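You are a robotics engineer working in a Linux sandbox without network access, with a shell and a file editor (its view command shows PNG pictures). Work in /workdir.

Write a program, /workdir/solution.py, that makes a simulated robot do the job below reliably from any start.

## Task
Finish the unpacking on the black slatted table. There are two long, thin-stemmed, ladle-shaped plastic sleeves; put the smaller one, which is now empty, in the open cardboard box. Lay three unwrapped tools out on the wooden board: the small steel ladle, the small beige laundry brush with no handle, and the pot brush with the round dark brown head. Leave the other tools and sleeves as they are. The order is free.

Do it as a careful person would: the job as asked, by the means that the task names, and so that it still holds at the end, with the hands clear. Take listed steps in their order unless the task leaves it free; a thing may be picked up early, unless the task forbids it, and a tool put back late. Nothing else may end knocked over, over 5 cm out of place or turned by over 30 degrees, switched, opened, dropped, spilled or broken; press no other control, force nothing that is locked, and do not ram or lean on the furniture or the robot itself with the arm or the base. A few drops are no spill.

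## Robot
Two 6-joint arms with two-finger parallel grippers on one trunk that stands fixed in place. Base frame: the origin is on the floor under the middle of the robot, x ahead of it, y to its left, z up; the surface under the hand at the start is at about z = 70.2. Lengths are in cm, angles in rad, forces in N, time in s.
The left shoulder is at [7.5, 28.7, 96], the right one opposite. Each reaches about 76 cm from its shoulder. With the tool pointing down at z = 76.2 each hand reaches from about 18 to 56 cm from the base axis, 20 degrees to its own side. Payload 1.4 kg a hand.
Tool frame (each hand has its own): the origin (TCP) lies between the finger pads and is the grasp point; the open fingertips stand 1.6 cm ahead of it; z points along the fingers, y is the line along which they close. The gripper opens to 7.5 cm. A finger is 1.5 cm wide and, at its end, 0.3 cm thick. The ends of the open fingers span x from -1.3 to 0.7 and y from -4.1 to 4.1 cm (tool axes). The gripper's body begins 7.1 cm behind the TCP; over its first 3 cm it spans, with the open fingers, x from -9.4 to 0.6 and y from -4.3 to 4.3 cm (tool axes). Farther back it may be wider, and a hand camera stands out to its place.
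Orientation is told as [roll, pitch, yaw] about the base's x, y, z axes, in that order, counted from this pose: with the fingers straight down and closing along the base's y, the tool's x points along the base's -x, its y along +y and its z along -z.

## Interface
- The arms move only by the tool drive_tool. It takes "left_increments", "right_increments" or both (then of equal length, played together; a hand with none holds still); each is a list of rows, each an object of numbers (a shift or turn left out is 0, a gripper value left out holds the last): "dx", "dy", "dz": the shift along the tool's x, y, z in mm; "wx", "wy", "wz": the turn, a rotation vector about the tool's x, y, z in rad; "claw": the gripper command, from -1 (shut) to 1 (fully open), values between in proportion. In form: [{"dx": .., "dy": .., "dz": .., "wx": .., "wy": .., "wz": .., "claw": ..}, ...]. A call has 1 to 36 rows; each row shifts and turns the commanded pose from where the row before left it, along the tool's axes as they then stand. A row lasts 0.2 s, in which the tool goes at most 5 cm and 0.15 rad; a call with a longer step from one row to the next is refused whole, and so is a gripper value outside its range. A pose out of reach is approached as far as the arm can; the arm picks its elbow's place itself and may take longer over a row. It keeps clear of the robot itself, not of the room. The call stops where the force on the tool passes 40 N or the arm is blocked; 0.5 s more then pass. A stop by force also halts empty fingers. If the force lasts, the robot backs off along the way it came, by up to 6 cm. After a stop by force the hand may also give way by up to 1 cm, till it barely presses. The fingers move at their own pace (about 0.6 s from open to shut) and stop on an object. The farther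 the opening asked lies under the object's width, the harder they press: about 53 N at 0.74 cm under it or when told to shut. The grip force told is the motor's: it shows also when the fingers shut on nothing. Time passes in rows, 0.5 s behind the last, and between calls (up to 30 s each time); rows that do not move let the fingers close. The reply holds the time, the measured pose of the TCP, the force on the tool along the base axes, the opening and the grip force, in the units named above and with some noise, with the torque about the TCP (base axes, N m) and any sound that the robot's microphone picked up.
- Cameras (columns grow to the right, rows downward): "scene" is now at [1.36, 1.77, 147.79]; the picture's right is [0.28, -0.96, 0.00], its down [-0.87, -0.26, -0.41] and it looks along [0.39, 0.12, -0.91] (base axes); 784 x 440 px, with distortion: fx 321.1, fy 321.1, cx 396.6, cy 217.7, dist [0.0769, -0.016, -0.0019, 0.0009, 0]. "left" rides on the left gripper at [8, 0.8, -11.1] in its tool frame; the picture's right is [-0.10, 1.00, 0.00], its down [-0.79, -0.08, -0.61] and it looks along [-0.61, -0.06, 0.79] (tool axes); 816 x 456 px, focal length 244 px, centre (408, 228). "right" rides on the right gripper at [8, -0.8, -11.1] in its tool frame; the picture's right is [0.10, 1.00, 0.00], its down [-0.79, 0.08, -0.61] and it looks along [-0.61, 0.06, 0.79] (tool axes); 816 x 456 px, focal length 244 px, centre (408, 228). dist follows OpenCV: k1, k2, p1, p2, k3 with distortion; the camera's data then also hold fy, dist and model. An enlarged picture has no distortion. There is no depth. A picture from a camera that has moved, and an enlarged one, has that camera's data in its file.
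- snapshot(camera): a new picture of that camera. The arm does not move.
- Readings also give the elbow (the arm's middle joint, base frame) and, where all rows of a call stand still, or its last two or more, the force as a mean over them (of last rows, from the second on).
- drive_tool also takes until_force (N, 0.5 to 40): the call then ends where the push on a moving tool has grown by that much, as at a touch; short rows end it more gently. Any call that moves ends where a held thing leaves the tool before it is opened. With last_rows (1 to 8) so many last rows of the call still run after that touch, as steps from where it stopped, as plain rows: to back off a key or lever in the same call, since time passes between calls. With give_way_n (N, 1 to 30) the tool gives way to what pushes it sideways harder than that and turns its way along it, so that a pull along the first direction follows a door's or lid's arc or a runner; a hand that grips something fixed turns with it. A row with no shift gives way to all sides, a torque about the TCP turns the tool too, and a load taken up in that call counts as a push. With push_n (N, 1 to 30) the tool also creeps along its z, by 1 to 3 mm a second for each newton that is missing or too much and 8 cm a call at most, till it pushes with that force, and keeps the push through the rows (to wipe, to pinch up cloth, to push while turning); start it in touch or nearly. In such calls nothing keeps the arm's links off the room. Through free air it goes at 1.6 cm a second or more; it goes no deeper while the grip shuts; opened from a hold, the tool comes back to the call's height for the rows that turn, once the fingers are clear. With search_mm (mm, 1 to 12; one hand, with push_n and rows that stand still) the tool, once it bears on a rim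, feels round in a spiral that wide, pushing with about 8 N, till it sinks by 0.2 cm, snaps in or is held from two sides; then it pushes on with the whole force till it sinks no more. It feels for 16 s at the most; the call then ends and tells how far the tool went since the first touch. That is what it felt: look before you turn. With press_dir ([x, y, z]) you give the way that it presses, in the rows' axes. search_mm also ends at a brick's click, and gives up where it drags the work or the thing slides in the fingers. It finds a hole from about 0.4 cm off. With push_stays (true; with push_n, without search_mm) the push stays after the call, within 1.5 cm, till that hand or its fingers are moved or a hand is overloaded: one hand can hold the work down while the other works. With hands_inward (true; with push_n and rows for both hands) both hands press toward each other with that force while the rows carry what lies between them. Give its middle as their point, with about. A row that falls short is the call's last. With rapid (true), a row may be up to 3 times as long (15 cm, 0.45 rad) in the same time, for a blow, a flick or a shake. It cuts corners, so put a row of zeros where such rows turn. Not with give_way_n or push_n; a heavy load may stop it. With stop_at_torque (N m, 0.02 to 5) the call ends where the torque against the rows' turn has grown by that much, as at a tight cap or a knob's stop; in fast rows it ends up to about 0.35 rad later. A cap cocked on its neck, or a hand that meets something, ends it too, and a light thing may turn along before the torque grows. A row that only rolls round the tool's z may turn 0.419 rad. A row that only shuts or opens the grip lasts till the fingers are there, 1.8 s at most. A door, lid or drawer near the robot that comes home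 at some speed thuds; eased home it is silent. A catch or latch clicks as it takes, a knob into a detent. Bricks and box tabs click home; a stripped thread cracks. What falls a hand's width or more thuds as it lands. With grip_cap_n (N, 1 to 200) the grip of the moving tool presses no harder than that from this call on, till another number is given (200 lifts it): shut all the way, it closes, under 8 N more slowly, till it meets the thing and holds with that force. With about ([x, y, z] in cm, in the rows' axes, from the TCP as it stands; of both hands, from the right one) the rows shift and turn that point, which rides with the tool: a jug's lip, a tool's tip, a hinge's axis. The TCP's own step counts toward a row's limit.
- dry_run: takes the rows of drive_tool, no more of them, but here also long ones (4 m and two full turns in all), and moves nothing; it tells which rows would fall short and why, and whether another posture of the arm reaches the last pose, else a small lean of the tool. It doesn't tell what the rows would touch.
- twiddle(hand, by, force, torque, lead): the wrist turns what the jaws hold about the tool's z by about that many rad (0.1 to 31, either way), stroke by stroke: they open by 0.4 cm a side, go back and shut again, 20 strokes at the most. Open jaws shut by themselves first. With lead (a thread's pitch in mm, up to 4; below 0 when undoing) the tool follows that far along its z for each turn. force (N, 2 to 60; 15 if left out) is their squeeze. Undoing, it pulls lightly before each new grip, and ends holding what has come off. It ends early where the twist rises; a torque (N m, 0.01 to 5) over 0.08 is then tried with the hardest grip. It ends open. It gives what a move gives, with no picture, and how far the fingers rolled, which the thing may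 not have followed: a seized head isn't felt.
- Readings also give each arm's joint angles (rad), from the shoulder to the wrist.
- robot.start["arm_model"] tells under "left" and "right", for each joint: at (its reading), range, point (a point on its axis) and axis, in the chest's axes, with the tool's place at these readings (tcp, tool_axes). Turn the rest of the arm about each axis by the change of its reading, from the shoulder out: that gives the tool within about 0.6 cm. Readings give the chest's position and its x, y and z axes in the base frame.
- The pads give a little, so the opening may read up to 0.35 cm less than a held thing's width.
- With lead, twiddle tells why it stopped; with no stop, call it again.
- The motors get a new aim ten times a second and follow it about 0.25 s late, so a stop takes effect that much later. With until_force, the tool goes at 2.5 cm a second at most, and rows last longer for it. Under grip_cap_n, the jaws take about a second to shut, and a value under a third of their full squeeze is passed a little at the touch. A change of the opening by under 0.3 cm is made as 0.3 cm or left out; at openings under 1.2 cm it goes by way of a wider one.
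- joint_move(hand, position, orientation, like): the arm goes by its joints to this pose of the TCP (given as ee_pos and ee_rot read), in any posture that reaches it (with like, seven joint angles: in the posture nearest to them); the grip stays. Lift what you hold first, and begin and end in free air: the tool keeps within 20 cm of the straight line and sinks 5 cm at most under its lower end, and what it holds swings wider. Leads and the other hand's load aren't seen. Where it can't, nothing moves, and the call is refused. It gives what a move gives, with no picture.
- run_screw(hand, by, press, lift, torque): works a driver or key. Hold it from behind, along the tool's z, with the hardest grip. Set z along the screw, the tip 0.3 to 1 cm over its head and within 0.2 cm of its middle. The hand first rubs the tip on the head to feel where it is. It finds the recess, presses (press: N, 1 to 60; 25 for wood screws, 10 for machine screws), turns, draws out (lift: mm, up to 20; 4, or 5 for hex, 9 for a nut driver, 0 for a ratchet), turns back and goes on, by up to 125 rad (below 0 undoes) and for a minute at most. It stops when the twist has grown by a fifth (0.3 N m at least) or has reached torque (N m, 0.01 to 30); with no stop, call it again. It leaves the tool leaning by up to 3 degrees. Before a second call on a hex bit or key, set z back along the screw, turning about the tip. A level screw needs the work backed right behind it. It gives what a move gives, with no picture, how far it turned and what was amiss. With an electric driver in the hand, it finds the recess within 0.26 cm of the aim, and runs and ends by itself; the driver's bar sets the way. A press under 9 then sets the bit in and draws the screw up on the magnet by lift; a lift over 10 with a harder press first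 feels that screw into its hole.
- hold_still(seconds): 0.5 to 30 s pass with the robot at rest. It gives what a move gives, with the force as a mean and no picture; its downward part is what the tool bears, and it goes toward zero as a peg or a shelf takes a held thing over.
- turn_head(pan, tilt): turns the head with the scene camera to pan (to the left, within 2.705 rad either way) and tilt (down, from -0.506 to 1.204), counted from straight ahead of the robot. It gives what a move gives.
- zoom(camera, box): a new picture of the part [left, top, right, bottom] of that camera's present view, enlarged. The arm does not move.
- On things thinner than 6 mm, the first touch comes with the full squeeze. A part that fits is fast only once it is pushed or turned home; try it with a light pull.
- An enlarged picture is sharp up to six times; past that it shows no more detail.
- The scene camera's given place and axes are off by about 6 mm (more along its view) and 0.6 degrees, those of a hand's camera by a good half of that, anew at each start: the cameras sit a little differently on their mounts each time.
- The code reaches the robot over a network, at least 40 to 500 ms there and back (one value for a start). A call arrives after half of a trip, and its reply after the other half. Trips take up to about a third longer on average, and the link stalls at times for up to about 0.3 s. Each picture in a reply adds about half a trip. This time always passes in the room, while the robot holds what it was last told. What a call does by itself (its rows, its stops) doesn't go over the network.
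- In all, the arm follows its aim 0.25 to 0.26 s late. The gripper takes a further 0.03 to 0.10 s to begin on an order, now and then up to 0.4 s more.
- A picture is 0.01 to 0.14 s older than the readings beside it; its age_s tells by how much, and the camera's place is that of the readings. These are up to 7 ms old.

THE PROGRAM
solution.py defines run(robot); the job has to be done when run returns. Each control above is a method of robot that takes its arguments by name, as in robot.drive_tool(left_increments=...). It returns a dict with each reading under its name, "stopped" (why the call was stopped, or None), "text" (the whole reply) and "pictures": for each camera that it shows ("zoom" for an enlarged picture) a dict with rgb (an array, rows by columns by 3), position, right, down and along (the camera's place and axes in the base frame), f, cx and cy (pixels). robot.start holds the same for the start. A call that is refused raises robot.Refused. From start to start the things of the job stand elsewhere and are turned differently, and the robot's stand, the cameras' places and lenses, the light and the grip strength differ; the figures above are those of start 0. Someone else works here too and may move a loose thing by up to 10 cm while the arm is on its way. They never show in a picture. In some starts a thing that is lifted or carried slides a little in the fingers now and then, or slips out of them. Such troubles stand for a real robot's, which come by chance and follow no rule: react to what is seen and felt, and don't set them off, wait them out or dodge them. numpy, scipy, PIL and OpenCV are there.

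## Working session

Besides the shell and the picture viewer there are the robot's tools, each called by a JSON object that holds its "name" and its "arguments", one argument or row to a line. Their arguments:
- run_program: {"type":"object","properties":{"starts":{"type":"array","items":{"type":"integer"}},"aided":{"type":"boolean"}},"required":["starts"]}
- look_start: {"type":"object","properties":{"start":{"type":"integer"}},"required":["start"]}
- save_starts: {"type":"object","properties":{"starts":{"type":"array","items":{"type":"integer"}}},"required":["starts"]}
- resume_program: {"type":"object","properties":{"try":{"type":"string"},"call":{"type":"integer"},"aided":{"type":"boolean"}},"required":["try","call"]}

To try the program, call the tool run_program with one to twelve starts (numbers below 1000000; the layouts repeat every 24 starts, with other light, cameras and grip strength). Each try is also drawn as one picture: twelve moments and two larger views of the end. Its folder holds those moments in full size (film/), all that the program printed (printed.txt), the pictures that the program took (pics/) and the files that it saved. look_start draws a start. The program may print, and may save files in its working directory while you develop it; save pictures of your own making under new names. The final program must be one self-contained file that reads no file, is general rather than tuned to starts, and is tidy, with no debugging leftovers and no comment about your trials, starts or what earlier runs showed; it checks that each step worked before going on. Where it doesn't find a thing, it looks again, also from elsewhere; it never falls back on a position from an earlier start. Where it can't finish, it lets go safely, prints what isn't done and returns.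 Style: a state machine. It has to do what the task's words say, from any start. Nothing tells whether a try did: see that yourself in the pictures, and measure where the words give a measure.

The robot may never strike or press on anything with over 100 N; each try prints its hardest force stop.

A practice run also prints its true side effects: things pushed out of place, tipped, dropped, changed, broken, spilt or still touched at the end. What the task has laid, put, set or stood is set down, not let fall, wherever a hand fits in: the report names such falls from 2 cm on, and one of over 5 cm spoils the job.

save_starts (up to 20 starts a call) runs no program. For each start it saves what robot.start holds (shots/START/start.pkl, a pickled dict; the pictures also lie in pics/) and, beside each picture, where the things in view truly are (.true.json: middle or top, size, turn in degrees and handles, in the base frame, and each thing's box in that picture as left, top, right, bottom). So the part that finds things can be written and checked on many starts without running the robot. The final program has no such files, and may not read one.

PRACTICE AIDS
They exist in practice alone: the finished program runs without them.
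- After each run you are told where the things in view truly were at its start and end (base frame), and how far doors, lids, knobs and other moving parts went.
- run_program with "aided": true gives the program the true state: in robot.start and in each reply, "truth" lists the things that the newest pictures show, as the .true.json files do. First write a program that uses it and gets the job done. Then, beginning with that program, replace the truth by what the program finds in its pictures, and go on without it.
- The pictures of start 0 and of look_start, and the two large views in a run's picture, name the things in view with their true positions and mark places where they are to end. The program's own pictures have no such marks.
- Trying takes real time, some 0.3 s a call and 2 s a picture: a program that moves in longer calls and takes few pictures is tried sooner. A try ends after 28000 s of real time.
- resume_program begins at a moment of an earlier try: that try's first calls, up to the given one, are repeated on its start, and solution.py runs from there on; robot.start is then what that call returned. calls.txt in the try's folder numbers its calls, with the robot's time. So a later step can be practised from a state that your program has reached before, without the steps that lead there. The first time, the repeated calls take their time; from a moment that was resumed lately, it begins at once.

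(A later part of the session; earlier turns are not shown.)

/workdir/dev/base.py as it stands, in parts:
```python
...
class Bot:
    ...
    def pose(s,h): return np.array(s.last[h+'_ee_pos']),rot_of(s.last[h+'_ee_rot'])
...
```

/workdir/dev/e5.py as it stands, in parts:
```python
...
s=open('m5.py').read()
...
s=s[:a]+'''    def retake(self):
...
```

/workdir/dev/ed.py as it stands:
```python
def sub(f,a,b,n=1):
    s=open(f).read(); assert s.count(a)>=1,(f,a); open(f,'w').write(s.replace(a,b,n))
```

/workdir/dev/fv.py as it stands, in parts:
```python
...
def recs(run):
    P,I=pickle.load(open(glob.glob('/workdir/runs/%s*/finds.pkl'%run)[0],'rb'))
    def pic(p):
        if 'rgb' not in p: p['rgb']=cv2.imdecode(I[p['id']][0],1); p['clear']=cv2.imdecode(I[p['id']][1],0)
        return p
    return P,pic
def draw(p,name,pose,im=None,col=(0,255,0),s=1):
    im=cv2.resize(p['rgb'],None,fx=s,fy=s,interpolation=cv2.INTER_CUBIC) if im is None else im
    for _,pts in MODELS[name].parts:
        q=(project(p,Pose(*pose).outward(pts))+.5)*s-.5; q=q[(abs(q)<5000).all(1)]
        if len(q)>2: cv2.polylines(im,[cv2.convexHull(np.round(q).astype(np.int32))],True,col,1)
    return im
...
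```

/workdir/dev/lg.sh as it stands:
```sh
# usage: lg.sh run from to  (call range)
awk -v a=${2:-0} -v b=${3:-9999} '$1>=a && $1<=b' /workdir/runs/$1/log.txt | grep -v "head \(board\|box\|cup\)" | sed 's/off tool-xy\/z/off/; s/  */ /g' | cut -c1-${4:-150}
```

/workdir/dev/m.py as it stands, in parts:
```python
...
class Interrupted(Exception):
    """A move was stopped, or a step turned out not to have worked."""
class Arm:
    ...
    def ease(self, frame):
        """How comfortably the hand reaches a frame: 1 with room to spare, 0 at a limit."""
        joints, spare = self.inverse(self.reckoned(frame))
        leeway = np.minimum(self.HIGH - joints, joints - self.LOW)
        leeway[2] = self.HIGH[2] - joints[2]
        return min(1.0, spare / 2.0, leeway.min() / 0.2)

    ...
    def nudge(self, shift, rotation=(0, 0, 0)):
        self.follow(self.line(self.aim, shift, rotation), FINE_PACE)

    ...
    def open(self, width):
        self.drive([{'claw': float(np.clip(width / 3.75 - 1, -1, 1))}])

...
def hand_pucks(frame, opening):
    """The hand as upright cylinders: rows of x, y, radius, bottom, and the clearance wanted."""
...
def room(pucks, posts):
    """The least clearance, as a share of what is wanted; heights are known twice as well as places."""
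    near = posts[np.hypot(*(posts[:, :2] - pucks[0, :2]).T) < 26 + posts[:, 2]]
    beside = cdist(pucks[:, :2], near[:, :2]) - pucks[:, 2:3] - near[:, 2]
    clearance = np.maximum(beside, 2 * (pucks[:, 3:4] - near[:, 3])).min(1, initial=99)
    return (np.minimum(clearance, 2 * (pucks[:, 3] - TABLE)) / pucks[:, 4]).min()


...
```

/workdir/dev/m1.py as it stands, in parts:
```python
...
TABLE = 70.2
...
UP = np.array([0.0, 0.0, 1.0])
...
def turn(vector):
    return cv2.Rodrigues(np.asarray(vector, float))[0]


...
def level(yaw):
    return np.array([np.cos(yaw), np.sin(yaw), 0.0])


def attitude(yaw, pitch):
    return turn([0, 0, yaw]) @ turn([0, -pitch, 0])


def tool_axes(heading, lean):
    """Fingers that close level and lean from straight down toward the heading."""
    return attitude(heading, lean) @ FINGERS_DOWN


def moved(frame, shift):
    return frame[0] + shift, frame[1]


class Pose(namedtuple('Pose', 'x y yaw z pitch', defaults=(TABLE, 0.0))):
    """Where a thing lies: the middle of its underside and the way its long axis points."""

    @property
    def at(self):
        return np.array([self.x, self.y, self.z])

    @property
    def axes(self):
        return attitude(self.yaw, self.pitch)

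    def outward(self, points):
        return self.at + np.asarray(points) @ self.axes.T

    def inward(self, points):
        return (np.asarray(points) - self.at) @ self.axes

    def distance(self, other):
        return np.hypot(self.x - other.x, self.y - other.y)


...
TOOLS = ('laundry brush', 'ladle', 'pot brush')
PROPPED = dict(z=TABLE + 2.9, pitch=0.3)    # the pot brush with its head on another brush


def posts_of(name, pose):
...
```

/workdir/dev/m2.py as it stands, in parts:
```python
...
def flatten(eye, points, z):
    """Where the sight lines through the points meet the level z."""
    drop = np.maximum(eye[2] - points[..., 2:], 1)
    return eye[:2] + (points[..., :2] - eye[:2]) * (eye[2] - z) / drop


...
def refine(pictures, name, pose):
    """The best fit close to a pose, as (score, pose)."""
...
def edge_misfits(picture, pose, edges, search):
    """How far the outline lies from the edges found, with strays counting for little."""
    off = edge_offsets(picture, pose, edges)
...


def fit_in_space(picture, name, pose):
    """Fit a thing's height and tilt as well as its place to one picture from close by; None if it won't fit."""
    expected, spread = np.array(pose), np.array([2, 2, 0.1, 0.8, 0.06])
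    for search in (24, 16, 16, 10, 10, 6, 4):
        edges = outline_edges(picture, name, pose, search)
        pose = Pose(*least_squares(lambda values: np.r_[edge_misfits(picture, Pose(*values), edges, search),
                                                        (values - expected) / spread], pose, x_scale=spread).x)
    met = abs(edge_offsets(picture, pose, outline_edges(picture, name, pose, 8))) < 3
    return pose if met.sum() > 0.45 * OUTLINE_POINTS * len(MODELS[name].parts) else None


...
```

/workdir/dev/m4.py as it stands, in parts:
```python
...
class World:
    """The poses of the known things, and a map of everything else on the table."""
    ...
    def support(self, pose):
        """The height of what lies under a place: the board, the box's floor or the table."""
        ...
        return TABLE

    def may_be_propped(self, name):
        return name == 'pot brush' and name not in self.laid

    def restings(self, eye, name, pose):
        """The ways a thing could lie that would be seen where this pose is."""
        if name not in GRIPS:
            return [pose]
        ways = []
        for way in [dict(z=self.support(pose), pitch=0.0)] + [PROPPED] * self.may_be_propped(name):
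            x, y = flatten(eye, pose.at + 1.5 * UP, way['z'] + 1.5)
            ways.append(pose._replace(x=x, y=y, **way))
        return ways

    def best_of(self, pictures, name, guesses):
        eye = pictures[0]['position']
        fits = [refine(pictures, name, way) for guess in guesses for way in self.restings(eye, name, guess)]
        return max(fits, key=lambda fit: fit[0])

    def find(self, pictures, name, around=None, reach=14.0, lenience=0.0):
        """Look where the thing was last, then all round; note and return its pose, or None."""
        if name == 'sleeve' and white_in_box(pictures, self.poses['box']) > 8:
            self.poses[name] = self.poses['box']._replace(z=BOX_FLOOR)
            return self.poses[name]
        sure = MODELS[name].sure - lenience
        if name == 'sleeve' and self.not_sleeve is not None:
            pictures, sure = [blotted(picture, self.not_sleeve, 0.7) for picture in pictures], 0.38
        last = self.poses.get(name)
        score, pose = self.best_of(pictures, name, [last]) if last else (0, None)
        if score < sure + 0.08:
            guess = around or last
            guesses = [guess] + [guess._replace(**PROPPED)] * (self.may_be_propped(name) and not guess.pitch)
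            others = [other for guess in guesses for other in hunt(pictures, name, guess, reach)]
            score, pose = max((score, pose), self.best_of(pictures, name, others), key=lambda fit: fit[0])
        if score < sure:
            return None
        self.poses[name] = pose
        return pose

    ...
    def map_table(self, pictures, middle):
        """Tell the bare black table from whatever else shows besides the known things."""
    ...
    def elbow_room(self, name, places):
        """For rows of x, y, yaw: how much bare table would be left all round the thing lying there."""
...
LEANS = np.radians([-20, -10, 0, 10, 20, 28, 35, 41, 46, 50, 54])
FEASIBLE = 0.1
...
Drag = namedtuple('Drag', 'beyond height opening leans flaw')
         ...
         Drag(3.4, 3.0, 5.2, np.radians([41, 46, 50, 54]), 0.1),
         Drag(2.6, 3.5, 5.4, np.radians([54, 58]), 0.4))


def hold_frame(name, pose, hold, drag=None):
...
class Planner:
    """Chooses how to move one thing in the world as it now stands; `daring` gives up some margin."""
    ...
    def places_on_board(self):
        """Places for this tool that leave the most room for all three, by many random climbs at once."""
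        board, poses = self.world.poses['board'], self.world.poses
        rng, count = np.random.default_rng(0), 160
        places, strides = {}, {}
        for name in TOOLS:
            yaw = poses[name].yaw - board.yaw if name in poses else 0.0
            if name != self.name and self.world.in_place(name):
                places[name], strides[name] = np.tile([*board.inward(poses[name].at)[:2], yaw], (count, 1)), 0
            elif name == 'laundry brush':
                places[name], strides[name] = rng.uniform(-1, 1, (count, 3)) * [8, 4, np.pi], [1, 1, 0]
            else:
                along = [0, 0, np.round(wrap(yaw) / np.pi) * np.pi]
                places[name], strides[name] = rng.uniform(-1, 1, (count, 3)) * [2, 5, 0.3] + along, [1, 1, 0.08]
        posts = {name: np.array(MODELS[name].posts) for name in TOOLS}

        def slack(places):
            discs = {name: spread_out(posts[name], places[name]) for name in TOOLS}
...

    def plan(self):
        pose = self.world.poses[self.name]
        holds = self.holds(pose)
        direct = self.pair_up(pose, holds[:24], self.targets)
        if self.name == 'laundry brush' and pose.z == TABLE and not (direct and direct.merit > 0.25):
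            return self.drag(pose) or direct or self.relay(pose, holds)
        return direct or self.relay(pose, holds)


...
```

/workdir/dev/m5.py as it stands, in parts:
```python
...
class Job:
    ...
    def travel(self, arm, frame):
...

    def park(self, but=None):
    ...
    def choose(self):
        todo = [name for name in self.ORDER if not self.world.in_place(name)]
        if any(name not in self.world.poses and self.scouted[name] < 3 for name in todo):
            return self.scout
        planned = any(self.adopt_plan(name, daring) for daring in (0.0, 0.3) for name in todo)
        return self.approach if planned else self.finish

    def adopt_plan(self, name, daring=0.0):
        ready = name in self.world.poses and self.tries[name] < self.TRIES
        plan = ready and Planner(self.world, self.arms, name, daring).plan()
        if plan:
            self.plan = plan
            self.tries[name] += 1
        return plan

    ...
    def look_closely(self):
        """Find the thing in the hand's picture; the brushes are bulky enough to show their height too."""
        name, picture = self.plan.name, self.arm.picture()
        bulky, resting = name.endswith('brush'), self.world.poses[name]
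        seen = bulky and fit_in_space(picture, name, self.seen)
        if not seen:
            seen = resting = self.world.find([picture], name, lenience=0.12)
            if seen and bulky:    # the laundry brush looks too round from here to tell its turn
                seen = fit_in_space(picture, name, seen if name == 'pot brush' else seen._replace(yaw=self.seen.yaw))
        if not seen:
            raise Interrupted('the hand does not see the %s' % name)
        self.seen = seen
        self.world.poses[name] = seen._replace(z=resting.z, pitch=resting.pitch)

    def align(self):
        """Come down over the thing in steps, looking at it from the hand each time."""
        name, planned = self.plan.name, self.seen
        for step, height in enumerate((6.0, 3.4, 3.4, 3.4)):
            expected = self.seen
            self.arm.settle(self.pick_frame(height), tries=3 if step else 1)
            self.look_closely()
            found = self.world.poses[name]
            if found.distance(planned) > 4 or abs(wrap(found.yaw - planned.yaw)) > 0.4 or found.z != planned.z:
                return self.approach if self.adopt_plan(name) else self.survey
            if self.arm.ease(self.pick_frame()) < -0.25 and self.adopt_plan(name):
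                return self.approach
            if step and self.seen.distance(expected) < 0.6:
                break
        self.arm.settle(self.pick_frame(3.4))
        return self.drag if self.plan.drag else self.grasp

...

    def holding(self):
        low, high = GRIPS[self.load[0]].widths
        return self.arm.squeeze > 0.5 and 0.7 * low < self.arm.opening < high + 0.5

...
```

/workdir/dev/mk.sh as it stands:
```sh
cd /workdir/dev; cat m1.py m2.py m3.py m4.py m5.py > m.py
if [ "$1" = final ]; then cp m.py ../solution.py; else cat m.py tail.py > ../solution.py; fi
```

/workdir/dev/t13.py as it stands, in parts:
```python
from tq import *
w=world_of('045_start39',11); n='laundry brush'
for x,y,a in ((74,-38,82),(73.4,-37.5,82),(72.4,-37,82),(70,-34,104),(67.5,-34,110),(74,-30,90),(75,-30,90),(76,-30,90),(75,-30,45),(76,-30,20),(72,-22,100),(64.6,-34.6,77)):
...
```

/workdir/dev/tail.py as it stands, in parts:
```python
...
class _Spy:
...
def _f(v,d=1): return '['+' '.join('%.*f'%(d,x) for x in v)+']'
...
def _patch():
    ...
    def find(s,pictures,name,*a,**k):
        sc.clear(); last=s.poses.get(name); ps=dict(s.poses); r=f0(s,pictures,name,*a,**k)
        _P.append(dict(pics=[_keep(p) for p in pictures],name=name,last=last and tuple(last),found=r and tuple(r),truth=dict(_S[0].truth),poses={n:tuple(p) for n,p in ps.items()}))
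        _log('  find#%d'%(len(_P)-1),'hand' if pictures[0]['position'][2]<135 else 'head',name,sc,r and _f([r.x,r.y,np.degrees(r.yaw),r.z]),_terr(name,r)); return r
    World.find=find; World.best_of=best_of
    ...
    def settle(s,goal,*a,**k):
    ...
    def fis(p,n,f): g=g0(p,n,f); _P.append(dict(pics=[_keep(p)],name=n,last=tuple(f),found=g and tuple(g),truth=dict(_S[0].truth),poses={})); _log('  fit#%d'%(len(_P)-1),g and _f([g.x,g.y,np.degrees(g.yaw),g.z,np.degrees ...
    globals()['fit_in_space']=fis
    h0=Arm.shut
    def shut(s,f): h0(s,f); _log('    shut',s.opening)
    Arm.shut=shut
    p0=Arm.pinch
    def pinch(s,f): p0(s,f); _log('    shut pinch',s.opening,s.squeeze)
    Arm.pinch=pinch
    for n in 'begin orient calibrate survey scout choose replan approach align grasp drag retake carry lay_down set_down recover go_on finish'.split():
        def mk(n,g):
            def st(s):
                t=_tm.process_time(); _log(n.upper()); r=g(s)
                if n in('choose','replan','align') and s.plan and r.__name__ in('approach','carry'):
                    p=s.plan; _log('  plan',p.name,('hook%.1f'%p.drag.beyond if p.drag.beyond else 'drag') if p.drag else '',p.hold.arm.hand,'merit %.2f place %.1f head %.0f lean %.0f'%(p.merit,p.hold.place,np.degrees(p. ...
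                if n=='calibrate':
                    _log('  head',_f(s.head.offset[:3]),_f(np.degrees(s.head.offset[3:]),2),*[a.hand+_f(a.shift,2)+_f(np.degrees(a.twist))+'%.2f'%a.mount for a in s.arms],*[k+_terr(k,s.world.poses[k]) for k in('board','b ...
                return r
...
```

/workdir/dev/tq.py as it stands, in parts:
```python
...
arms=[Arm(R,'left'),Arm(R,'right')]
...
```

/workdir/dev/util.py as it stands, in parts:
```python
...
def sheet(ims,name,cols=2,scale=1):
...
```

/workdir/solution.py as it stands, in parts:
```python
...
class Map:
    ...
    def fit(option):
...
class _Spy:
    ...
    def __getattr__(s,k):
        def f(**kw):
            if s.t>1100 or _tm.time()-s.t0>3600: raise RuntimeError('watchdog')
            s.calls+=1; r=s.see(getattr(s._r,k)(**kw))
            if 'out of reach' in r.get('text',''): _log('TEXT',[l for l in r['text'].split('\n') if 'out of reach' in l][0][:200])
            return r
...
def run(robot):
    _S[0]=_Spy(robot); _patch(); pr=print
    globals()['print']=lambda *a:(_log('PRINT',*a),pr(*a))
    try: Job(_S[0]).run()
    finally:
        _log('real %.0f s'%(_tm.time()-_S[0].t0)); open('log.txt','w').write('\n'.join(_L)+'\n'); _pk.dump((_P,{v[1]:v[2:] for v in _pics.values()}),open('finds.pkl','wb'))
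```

```bash
cd /workdir/dev && python3 - <<'E'
from ed import sub
sub('m1.py',"namedtuple('Pose', 'x y yaw z pitch', defaults=(TABLE, 0.0))","namedtuple('Pose', 'x y yaw z pitch roll', defaults=(TABLE, 0.0, 0.0))")
sub('m1.py',"        return attitude(self.yaw, self.pitch)\n","        return attitude(self.yaw, self.pitch) @ turn([self.roll, 0, 0])\n")
sub('m1.py',"""PROPPED = dict(z=TABLE + 2.9, pitch=0.3)    # the pot brush with its head on another brush
""","""PROPPED = dict(z=TABLE + 2.9, pitch=0.3)          # the pot brush with its head on another brush
ON_EDGE = dict(z=TABLE + 3.2, roll=np.pi / 2)     # the laundry brush, as it may land after a fall
""")
sub('m2.py',"""    expected, spread = np.array(pose), np.array([2, 2, 0.1, 0.8, 0.06])
""","""    expected, spread = np.array(pose[:5]), np.array([2, 2, 0.1, 0.8, 0.06])
""")
sub('m2.py',"""        pose = Pose(*least_squares(lambda values: np.r_[edge_misfits(picture, Pose(*values), edges, search),
                                                        (values - expected) / spread], pose, x_scale=spread).x)
""","""        pose = Pose(*least_squares(lambda values: np.r_[edge_misfits(picture, Pose(*values), edges, search),
                                                        (values - expected) / spread], pose[:5], x_scale=spread).x)
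""")
sub('m4.py','''    def may_be_propped(self, name):
        return name == 'pot brush' and name not in self.laid
''','''    def odd_ways(self, name):
        """How a thing may be resting other than flat."""
        if name == 'laundry brush' and name in self.fallen:
            return [ON_EDGE]
        return [PROPPED] if name == 'pot brush' and name not in self.laid else []
''')
sub('m4.py','''        for way in [dict(z=self.support(pose), pitch=0.0)] + [PROPPED] * self.may_be_propped(name):
            x, y = flatten(eye, pose.at + 1.5 * UP, way['z'] + 1.5)
            ways.append(pose._replace(x=x, y=y, **way))
''','''        for way in [dict(z=self.support(pose))] + self.odd_ways(name):
            x, y = flatten(eye, pose.at + 1.5 * UP, way['z'] + 1.5)
            ways.append(Pose(x, y, pose.yaw, **way))
''')
sub('m4.py','''            guess = around or last
            guesses = [guess] + [guess._replace(**PROPPED)] * (self.may_be_propped(name) and not guess.pitch)
''','''            guess = around or last
            guesses = {guess, *(guess._replace(**way) for way in self.odd_ways(name))}
''')
sub('m4.py','''    def plan(self):''','''    def stroke(self, pose):
        """For a brush on its edge: (merit, arm, start, end) of a stroke that tips it toward bare table."""
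        middle, options = pose.outward([0, 0, 1.2]), []
        for arm, side, lean in product(self.arms, (1, -1), LEANS[2:]):
            way, outward = side * level(pose.yaw + np.pi / 2), middle - arm.shoulder
            axes = tool_axes(np.arctan2(outward[1], outward[0]), lean)
            start, end = ((middle + 3.2 * UP + along * way, axes) for along in (-4.5, 1.5))
            comfort = min(self.comfort(arm, frame, 2.0) for frame in (start, end))
            spare = self.world.elbow_room(self.name, np.array([[*(middle + 4.4 * way)[:2], pose.yaw]]))[0]
            if comfort > FEASIBLE:
                options.append((comfort + 0.2 * min(spare, 2) - 0.005 * way @ outward - 0.2 * lean, arm, start, end))
        return max(options, key=lambda option: option[0], default=None)

    def plan(self):''')
sub('m5.py','''        planned = any(''','''        if 'laundry brush' in todo and self.may_try('laundry brush') and self.world.poses['laundry brush'].roll:
            return self.tip_over
        planned = any(''')
sub('m5.py','''    def adopt_plan(self, name, daring=0.0):
        ready = name in self.world.poses and self.tries[name] < self.TRIES
        plan = ready and Planner(self.world, self.arms, name, daring).plan()
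''','''    def may_try(self, name):
        return name in self.world.poses and self.tries[name] < self.TRIES

    def adopt_plan(self, name, daring=0.0):
        ready = self.may_try(name) and not self.world.poses[name].roll
        plan = ready and Planner(self.world, self.arms, name, daring).plan()
''')
sub('m5.py','''    def holding(self):''','''    def tip_over(self):
        """Push the laundry brush flat where it has landed on its edge."""
        name = 'laundry brush'
        self.tries[name] += 1
        stroke = Planner(self.world, self.arms, name, 0.3).stroke(self.world.poses[name])
        if not stroke:
            return self.choose
        _, arm, start, end = stroke
        arm.open(2.0)
        self.travel(arm, moved(start, 3 * UP))
        arm.settle(start)
        arm.nudge(end[0] - start[0])
        arm.nudge(4 * UP)
        return self.survey

    def holding(self):''')
sub('m5.py','''        if not seen:
            raise Interrupted('the hand does not see''','''        if not seen or resting.roll:
            raise Interrupted('the hand does not see''')
sub('tail.py','drag retake','drag tip_over retake')
sub('tail.py',"r and _f([r.x,r.y,np.degrees(r.yaw),r.z])","r and _f([r.x,r.y,np.degrees(r.yaw),r.z])")
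E
sh mk.sh; cat > t14.py <<'E'
from tq import *
from util import sheet
import os
b0=World.best_of; S=[]
def bo(s,ps,n,gs):
    eye=ps[0]['position']; S.append([(round(f[0],2),round(f[1].roll)) for f in sorted((refine(ps,n,w_) for g in gs for w_ in s.restings(eye,n,g)),key=lambda f:-f[0])][:5]); return b0(s,ps,n,gs)
World.best_of=bo
def tst(run,k,show_=False):
    P,pic=recs(run); r=P[k]; w=World(); w.poses={n:Pose(*p) for n,p in r['poses'].items()}; w.fallen={'laundry brush'}; ps=[pic(p) for p in r['pics']]; S.clear()
    f=w.find(ps,'laundry brush',*((Pose(52,-5,0),55) if len(ps)>1 else ())); print(run,k,S,f and np.round(f,2),r['truth']['laundry brush']['centre'],r['truth']['laundry brush']['yaw'])
    if show_:
        w.map_table(ps,Pose(52,-5,0)); s=Planner(w,arms,'laundry brush',.3).stroke(f); print(s[0],s[1].hand,s[2][0],s[3][0],np.degrees(np.arccos(-s[2][1][2,2])))
        sheet([draw(ps[2],'laundry brush',f)],'a',1)
tst('027_start5',19,True)
for run,k in (('045_start39',10),('045_start39',14),('045_start39',23),('045_start26',10),('045_start33',10),('045_start36',10)): tst(run,k)
E
python3 t14.py
```

```text
027_start5 19 [[(0.03, 2), (0.02, 0)], [(0.73, 2), (0.72, 2), (0.65, 0), (0.62, 2), (0.58, 2)]] [ 68.25 -34.41   0.26  73.4    0.     1.57] [68.3, -35.6, 73.3] -166.0Traceback (most recent call last):
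  File "/workdir/dev/t14.py", line 14, in <module>
    tst('027_start5',19,True)
    ~~~^^^^^^^^^^^^^^^^^^^^^^
  File "/workdir/dev/t14.py", line 12, in tst
    w.map_table(ps,Pose(52,-5,0)); s=Planner(w,arms,'laundry brush',.3).stroke(f); print(s[0],s[1].hand,s[2][0],s[3][0],np.degrees(np.arccos(-s[2][1][2,2])))
                                                                                         ~^^^
TypeError: 'NoneType' object is not subscriptable
```

View /workdir/pics/a.png

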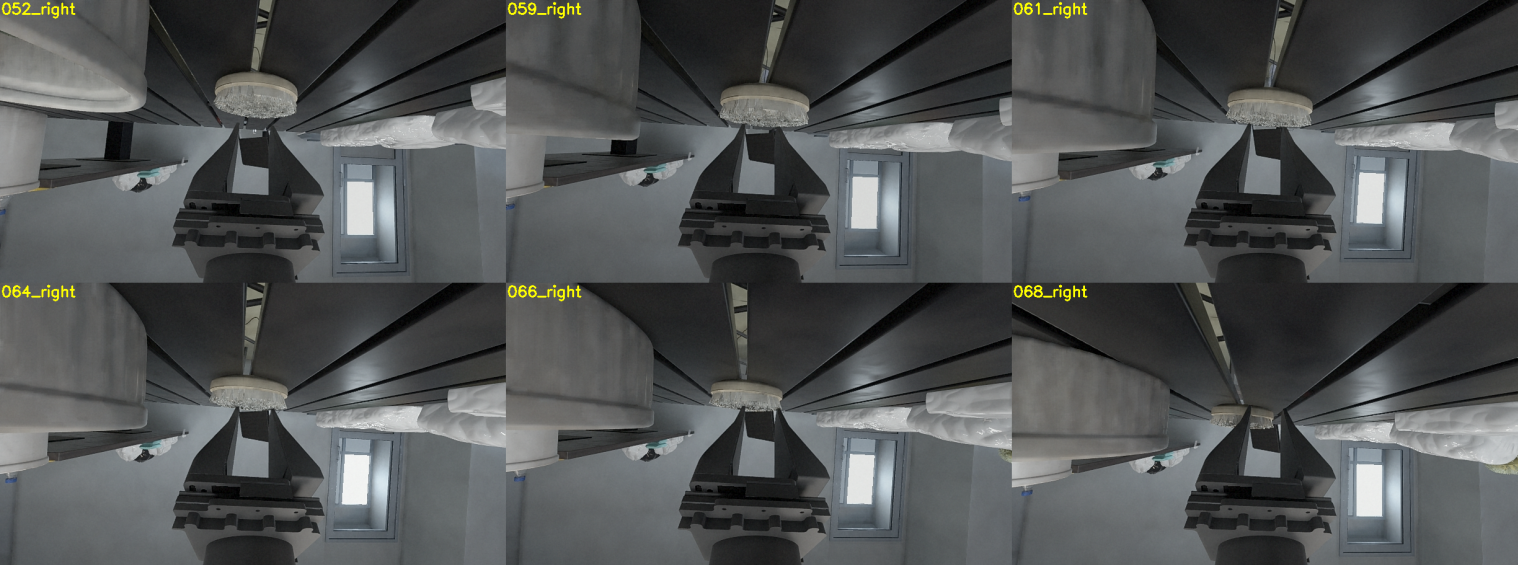

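```bash
cd /workdir/dev && cat > t15.py <<'E'
from tq import *
P,pic=recs('027_start5'); r=P[19]; w=World(); w.poses={n:Pose(*p) for n,p in r['poses'].items()}; print({n:np.round(p,1) for n,p in w.poses.items()})
ps=[pic(p) for p in r['pics']]; f=w.poses['laundry brush']=Pose(68.25,-34.41,.26,73.4,0,1.57); w.map_table(ps,Pose(52,-5,0)); pl=Planner(w,arms,'laundry brush',.3)
for lean in LEANS[5:]:
    fr=(f.outward([0,0,1.2])+[-1,4.3,3.2],tool_axes(-.09,lean)); Pk=hand_pucks(fr,2); rs=[room(Pk[k:k+1],pl.posts) for k in range(len(Pk))]
    print(round(np.degrees(lean)),arms[1].ease(fr),min(rs),np.argmin(rs))
print(pl.stroke(f))
E
python3 t15.py
```

```text
{'board': array([ 40.2, -28. ,   0. ,  70.2,   0. ,   0. ]), 'box': array([38.5, 21.9,  1.4, 70.2,  0. ,  0. ]), 'cup': array([ 55.7, -40. ,   0. ,  70.2,   0. ,   0. ]), 'sleeve': array([60.3, -3.1,  0.1, 70.2,  0. ,  0. ]), 'ladle': array([32.8, -9.5,  0.3, 70.2,  0. ,  0. ]), 'laundry brush': array([ 69.3, -29.9,  -2.9,  70.2,   0. ,   0. ]), 'pot brush': array([78.8, 27.8,  0.3, 73.1,  0.3,  0. ])}
28 -0.3702439459779079 1.1915295402090742 20
35 1.0 1.166946693054457 13
41 1.0 0.9256680744045529 13
46 1.0 0.7471265325443337 13
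50 1.0 0.6198775591042793 13
54 1.0 0.5067746733712883 13
None
```

```bash
cd /workdir/dev && python3 - <<'E'
from ed import sub
sub('m4.py','''        for arm, side, lean in product(self.arms, (1, -1), LEANS[2:]):
            way, outward = side * level(pose.yaw + np.pi / 2), middle - arm.shoulder
            axes = tool_axes(np.arctan2(outward[1], outward[0]), lean)
            start, end = ((middle + 3.2 * UP + along * way, axes) for along in (-4.5, 1.5))
            comfort = min(self.comfort(arm, frame, 2.0) for frame in (start, end))
            spare = self.world.elbow_room(self.name, np.array([[*(middle + 4.4 * way)[:2], pose.yaw]]))[0]
            if comfort > FEASIBLE:
                options.append((comfort + 0.2 * min(spare, 2) - 0.005 * way @ outward - 0.2 * lean, arm, start, end))
''','''        for way in (level(pose.yaw + np.pi / 2), level(pose.yaw - np.pi / 2)):
            spare = self.world.elbow_room(self.name, np.array([[*(middle + 4.4 * way)[:2], pose.yaw]]))[0]
            for arm, slant, lean in product(self.arms, (0, -0.35, 0.35, -0.7, 0.7), LEANS[2:]):
                outward = middle - arm.shoulder
                axes = tool_axes(np.arctan2(outward[1], outward[0]) + slant, lean)
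                start, end = ((middle + 3.2 * UP + along * way, axes) for along in (-4.5, 1.5))
                comfort = min(self.comfort(arm, frame, 2.0) for frame in (start, end))
                if comfort > FEASIBLE:
                    merit = comfort + 0.2 * (min(spare, 2) - lean - abs(slant)) - 0.005 * way @ outward
                    options.append((merit, arm, start, end))
''')
sub('m4.py','''        if score < sure + 0.08:''','''        if score < sure + (0.18 if name in self.fallen else 0.08):''')
E
sh mk.sh; python3 t14.py
```

```text
027_start5 19 [[(0.03, 2), (0.02, 0)], [(0.73, 2), (0.72, 2), (0.65, 0), (0.62, 2), (0.58, 2)]] [ 68.25 -34.41   0.26  73.4    0.     1.57] [68.3, -35.6, 73.3] -166.0
1.2134890503463311 right [ 69.72 -39.92  76.6 ] [ 68.17 -34.12  76.6 ] 50.0
045_start39 10 [[(0.88, 0), (0.88, 0), (0.86, 2), (0.86, 2), (0.79, 2)]] [ 64.55 -34.6    1.33  70.2    0.     0.  ] [64.0, -34.0, 71.4] 79.0
045_start39 14 [[(0.06, 2), (0.02, 0)], [(0.77, 0), (0.68, 0), (0.54, 0), (0.49, 0), (0.43, 2)]] [ 75.06 -37.73   1.66  70.2    0.     0.  ] [73.5, -37.2, 71.4] 78.0
045_start39 23 [[(0.03, 2), (0.02, 0)], [(0.88, 0), (0.88, 0), (0.81, 2), (0.8, 2), (0.79, 2)]] [ 73.32 -37.48   1.44  70.2    0.     0.  ] [72.7, -36.9, 71.4] 83.0
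045_start26 10 [[(0.84, 0), (0.84, 0), (0.84, 2), (0.84, 2), (0.7, 2)]] [ 58.   -27.7    1.03  70.2    0.     0.  ] [57.7, -28.2, 71.4] -120.0
045_start33 10 [[(0.87, 0), (0.59, 2), (0.57, 2), (0.56, 2), (0.54, 0)]] [ 57.35 -14.1    2.96  70.2    0.     0.  ] [56.4, -15.2, 71.4] 170.0
045_start36 10 [[(0.86, 0), (0.86, 0), (0.83, 2), (0.83, 2), (0.76, 2)]] [ 65.6 -28.1   0.7  70.2   0.    0. ] [64.7, -28.0, 71.4] 41.0
```

View /workdir/pics/a.png

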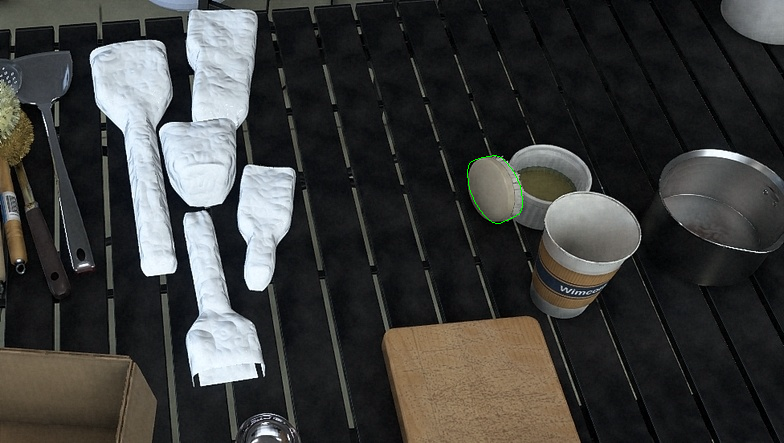

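```bash
cd /workdir/dev && python3 - <<'E'
from ed import sub
sub('m4.py','''        return max(fits, key=lambda fit: fit[0])

    def find''','''        return max(((score - 0.05 * bool(pose.roll), pose) for score, pose in fits), key=lambda fit: fit[0])

    def find''')
sub('m4.py','''((middle + 3.2 * UP + along * way, axes) for along in (-4.5, 1.5))
                comfort = min(self.comfort(arm, frame, 2.0) for frame in (start, end))''','''((middle + 3.5 * UP + along * way, axes) for along in (-3.5, 1.8))
                comfort = min(self.comfort(arm, frame, STROKE_OPENING) for frame in (start, end))''')
sub('m4.py','''         Drag(2.6, 3.5, 5.4, np.radians([54, 58]), 0.4))
''','''         Drag(2.6, 3.5, 5.4, np.radians([54, 58]), 0.4))
STROKE_OPENING = 1.4
''')
sub('m5.py','''        arm.open(2.0)
''','''        self.park(but=arm)
        arm.open(STROKE_OPENING)
''')
sub('m5.py','''        if not seen or resting.roll:
''','''        if not seen:
''')
sub('m5.py',"            if seen and bulky:    # the laundry brush looks too round from here to tell its turn","            if seen and bulky and not seen.roll:    # the laundry brush looks too round from here to tell its turn")
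sub('m5.py','''            found = self.world.poses[name]
''','''            found = self.world.poses[name]
            if found.roll:
                return self.tip_over
''')
E
sh mk.sh; sed -i 's/^    try: Job(_S\[0\]).run()/    j=Job(_S[0]); j.world.fallen.add("laundry brush")\n    try: j.run()/; s/s.t>1100/s.calls>95/' ../solution.py; tail -5 ../solution.py | cut -c1-100; sh lg.sh 027_start5 38 48 120
```

```text
    globals()['print']=lambda *a:(_log('PRINT',*a),pr(*a))
    j=Job(_S[0]); j.world.fallen.add("laundry brush")
    try: j.run()
    finally:
        _log('real %.0f s'%(_tm.time()-_S[0].t0)); open('log.txt','w').write('\n'.join(_L)+'\n'); _p
 38 81.0 shut 6.24
 38 81.0 CARRY
 39 85.3 PRINT Interrupted in carry: stopped in row 13 (right hand): the held thing left the tool; the commanded pose is
 39 85.3 RECOVER
 40 86.5 shut 0.0
 42 89.5 SURVEY
 48 95.3 find#17 head sleeve [0.74] [60.3 -3.1 4.0 70.2] err [0.2 0.3 0.5]
 48 95.3 find#18 head ladle [0.63] [32.8 -9.5 20.0 70.2] err [-0.3 0.0 1.0]
 48 95.3 find#19 head laundry brush [0.02, 0.65] [70.4 -36.6 0.0 70.2] err [2.1 -1.0 -14.0]
 48 95.3 find#20 head pot brush [0.66] [78.8 27.8 15.1 73.1] err [0.6 0.6 -0.9]
 48 95.3 CHOOSE
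 48 95.3 plan laundry brush drag right merit 0.58 place 0.0 head -23 lean 46 -> [66.0 -27.0 0.0 70.2] cpu 0.6
 48 95.3 APPROACH
```

{"name": "resume_program", "arguments": {
  "try": "027_start5",
  "call": 48,
  "aided": true
}}

```text
start 5: the program crashed; ended at 283 s after 96 calls; force stops 0; side effects: none; picture: runs/047_start5/film.png
truly, at the start (base frame, cm): sauce ladle sleeve middle [59.9, -3.5, 70.9]; dispatch carton middle [38.2, 21.4, 76.7], turned 79.0 degrees; sauce ladle middle [33.1, -9.5, 70.8], turned 19.0 degrees; wooden board middle [40.0, -28.0, 71.3], turned 0.0 degrees; laundry brush middle [67.9, -30.1, 71.4], turned -179.0 degrees; coir pot brush middle [77.7, 27.1, 74.6], turned 16.0 degrees; paper cup middle [55.5, -40.0, 75.8], turned -90.0 degrees
truly, at the end (base frame, cm): sauce ladle sleeve middle [59.9, -3.5, 70.9]; dispatch carton middle [38.2, 21.4, 76.7], turned 79.0 degrees; sauce ladle middle [33.1, -9.5, 70.8], turned 19.0 degrees; wooden board middle [40.0, -28.0, 71.3], turned 0.0 degrees; laundry brush middle [33.7, -28.7, 73.6], turned 166.0 degrees; coir pot brush middle [77.7, 27.1, 74.6], turned 16.0 degrees; flat brush sleeve middle [67.8, -10.0, 71.0]; paper cup middle [55.5, -40.0, 75.8], turned -90.0 degrees; laundry brush sleeve middle [77.3, -3.9, 71.8]
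Traceback (most recent call last):
  File "solution.py", line 1675, in run
    try: j.run()
         ~~~~~^^
  File "solution.py", line 1218, in run
    state = state()
  File "solution.py", line 1658, in st
    t=_tm.process_time(); _log(n.upper()); r=g(s)
                                             ~^^^
  File "solution.py", line 1406, in align
    self.arm.settle(self.pick_frame(3.4))
    ~~~~~~~~~~~~~~~^^^^^^^^^^^^^^^^^^^^^^
  File "solution.py", line 1633, in settle
    s0(s,goal,*a,**k); p,R=s.frame; _log('    settle',_f(goal[0]),'off tool-xy/z',_f([(p-goal[0])@np.cross(goal[1][:,1],UP),(p-goal[0])@goal[1][:,1],(p-goal[0])[2]],2),'rot',_f(np.degrees(turn_between(goal[1],R))),'lag',_f(s.read[0]-s.aim[0]))
    ~~^^^^^^^^^^^^^^^
  File "solution.py", line 645, in settle
    self.nudge(aim - self.aim[0], rotation)
    ~~~~~~~~~~^^^^^^^^^^^^^^^^^^^^^^^^^^^^^
  File "solution.py", line 631, in nudge
    self.follow(self.line(self.aim, shift, rotation), FINE_PACE)
    ~~~~~~~~~~~^^^^^^^^^^^^^^^^^^^^^^^^^^^^^^^^^^^^^^^^^^^^^^^^^
  File "solution.py", line 622, in follow
    self.drive(rows)
    ~~~~~~~~~~^^^^^^
  File "solution.py", line 597, in drive
    reply = self.robot.drive_tool(**{self.hand + '_increments': rows[k:k + 36]}, **options)
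  File "solution.py", line 1603, in f
    if s.calls>95 or _tm.time()-s.t0>3600: raise RuntimeError('watchdog')
                                           ^^^^^^^^^^^^^^^^^^^^^^^^^^^^^^
RuntimeError: watchdog
```

```bash
cd /workdir/dev && sh lg.sh 047_start5 14 90 150 | grep -v "head \(sleeve\|ladle\|pot\)" | grep -v "SURVEY\|CHOOSE\|APPROACH\|ALIGN\|settle"; grep SHIFT ../runs/047_start5/log.txt | head
```

```text
 14 121.9 head [-0.1 -0.2 -1.1] [0.13 -0.31 0.25] left[-0.08 0.07 0.01][-2.2 0.8 0.4]-0.10 right[0.08 -0.14 -0.08][2.7 0.6 -0.2]-0.03 boarderr [0.3 -0
 19 121.9 find#10 head laundry brush [0.69] [68.9 -34.9 15.0 73.4] err [0.6 0.7 1.0]
 19 121.9 TIP_OVER
 24 166.9 SHIFT oil dish [0.7 2.9 0.0] [68.89, -34.84, 76.71] [17.22, 58.95, 100.97]
 31 174.9 find#17 head laundry brush [0.36, 0.85] [68.3 -30.9 12.0 70.2] err [1.1 -0.4 6.0]
 31 174.9 plan laundry brush drag right merit 0.88 place 0.0 head -11 lean 35 -> [64.0 -27.0 12.0 70.2] cpu 0.8
 35 191.4 fit#19 [67.7 -30.6 8.3 70.9 -0.9] err [0.5 -0.1 2.3]
 39 194.8 fit#20 [67.6 -30.7 6.0 71.1 -1.2] err [0.4 -0.2 0.0]
 42 197.6 DRAG
 59 218.2 find#26 head laundry brush [0.9] [64.5 -27.3 15.0 70.2] err [1.0 -0.4 5.0]
 59 218.2 plan laundry brush right merit 0.91 place 0.0 head 0 lean 28 -> [33.7 -28.8 -17.7 72.4] cpu 0.4
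 63 230.9 fit#28 [64.0 -26.9 7.6 70.7 -0.4] err [0.5 -0.0 -2.4]
 67 235.1 fit#29 [63.9 -26.9 7.0 71.0 -1.1] err [0.4 0.0 -3.0]
 69 236.8 GRASP
 73 242.4 shut 6.3
 73 242.4 CARRY
 76 253.4 moved#30 board stays 0.67 [0.67] err [0.4 -0.5 0.1]
 76 253.4 SET_DOWN
 79 257.3 moved#31 board stays 0.64 [0.65] err [0.4 -0.5 0.1]
 87 265.9 find#37 head laundry brush [0.9] [34.1 -29.3 -8.7 72.4] err [0.4 -0.6 5.3]
 87 265.9 plan ladle right merit 0.95 place 2.2 head 0 lean 20 -> [41.1 -33.8 6.8 72.4] cpu 0.4
 24 166.9 SHIFT oil dish [0.7 2.9 0.0] [68.89, -34.84, 76.71] [17.22, 58.95, 100.97]
```

```bash
cd /workdir/dev && python3 - <<'E'
from ed import sub
sub('m4.py','''((middle + 3.5 * UP + along * way, axes) for along in (-3.5, 1.8))''','''((middle + along * way + up * UP, axes) for along, up in ((-3.5, 4.6), (1.8, 3.0)))''')
E
sh mk.sh; python3 -c "import m"
```

```text
(no output)
```

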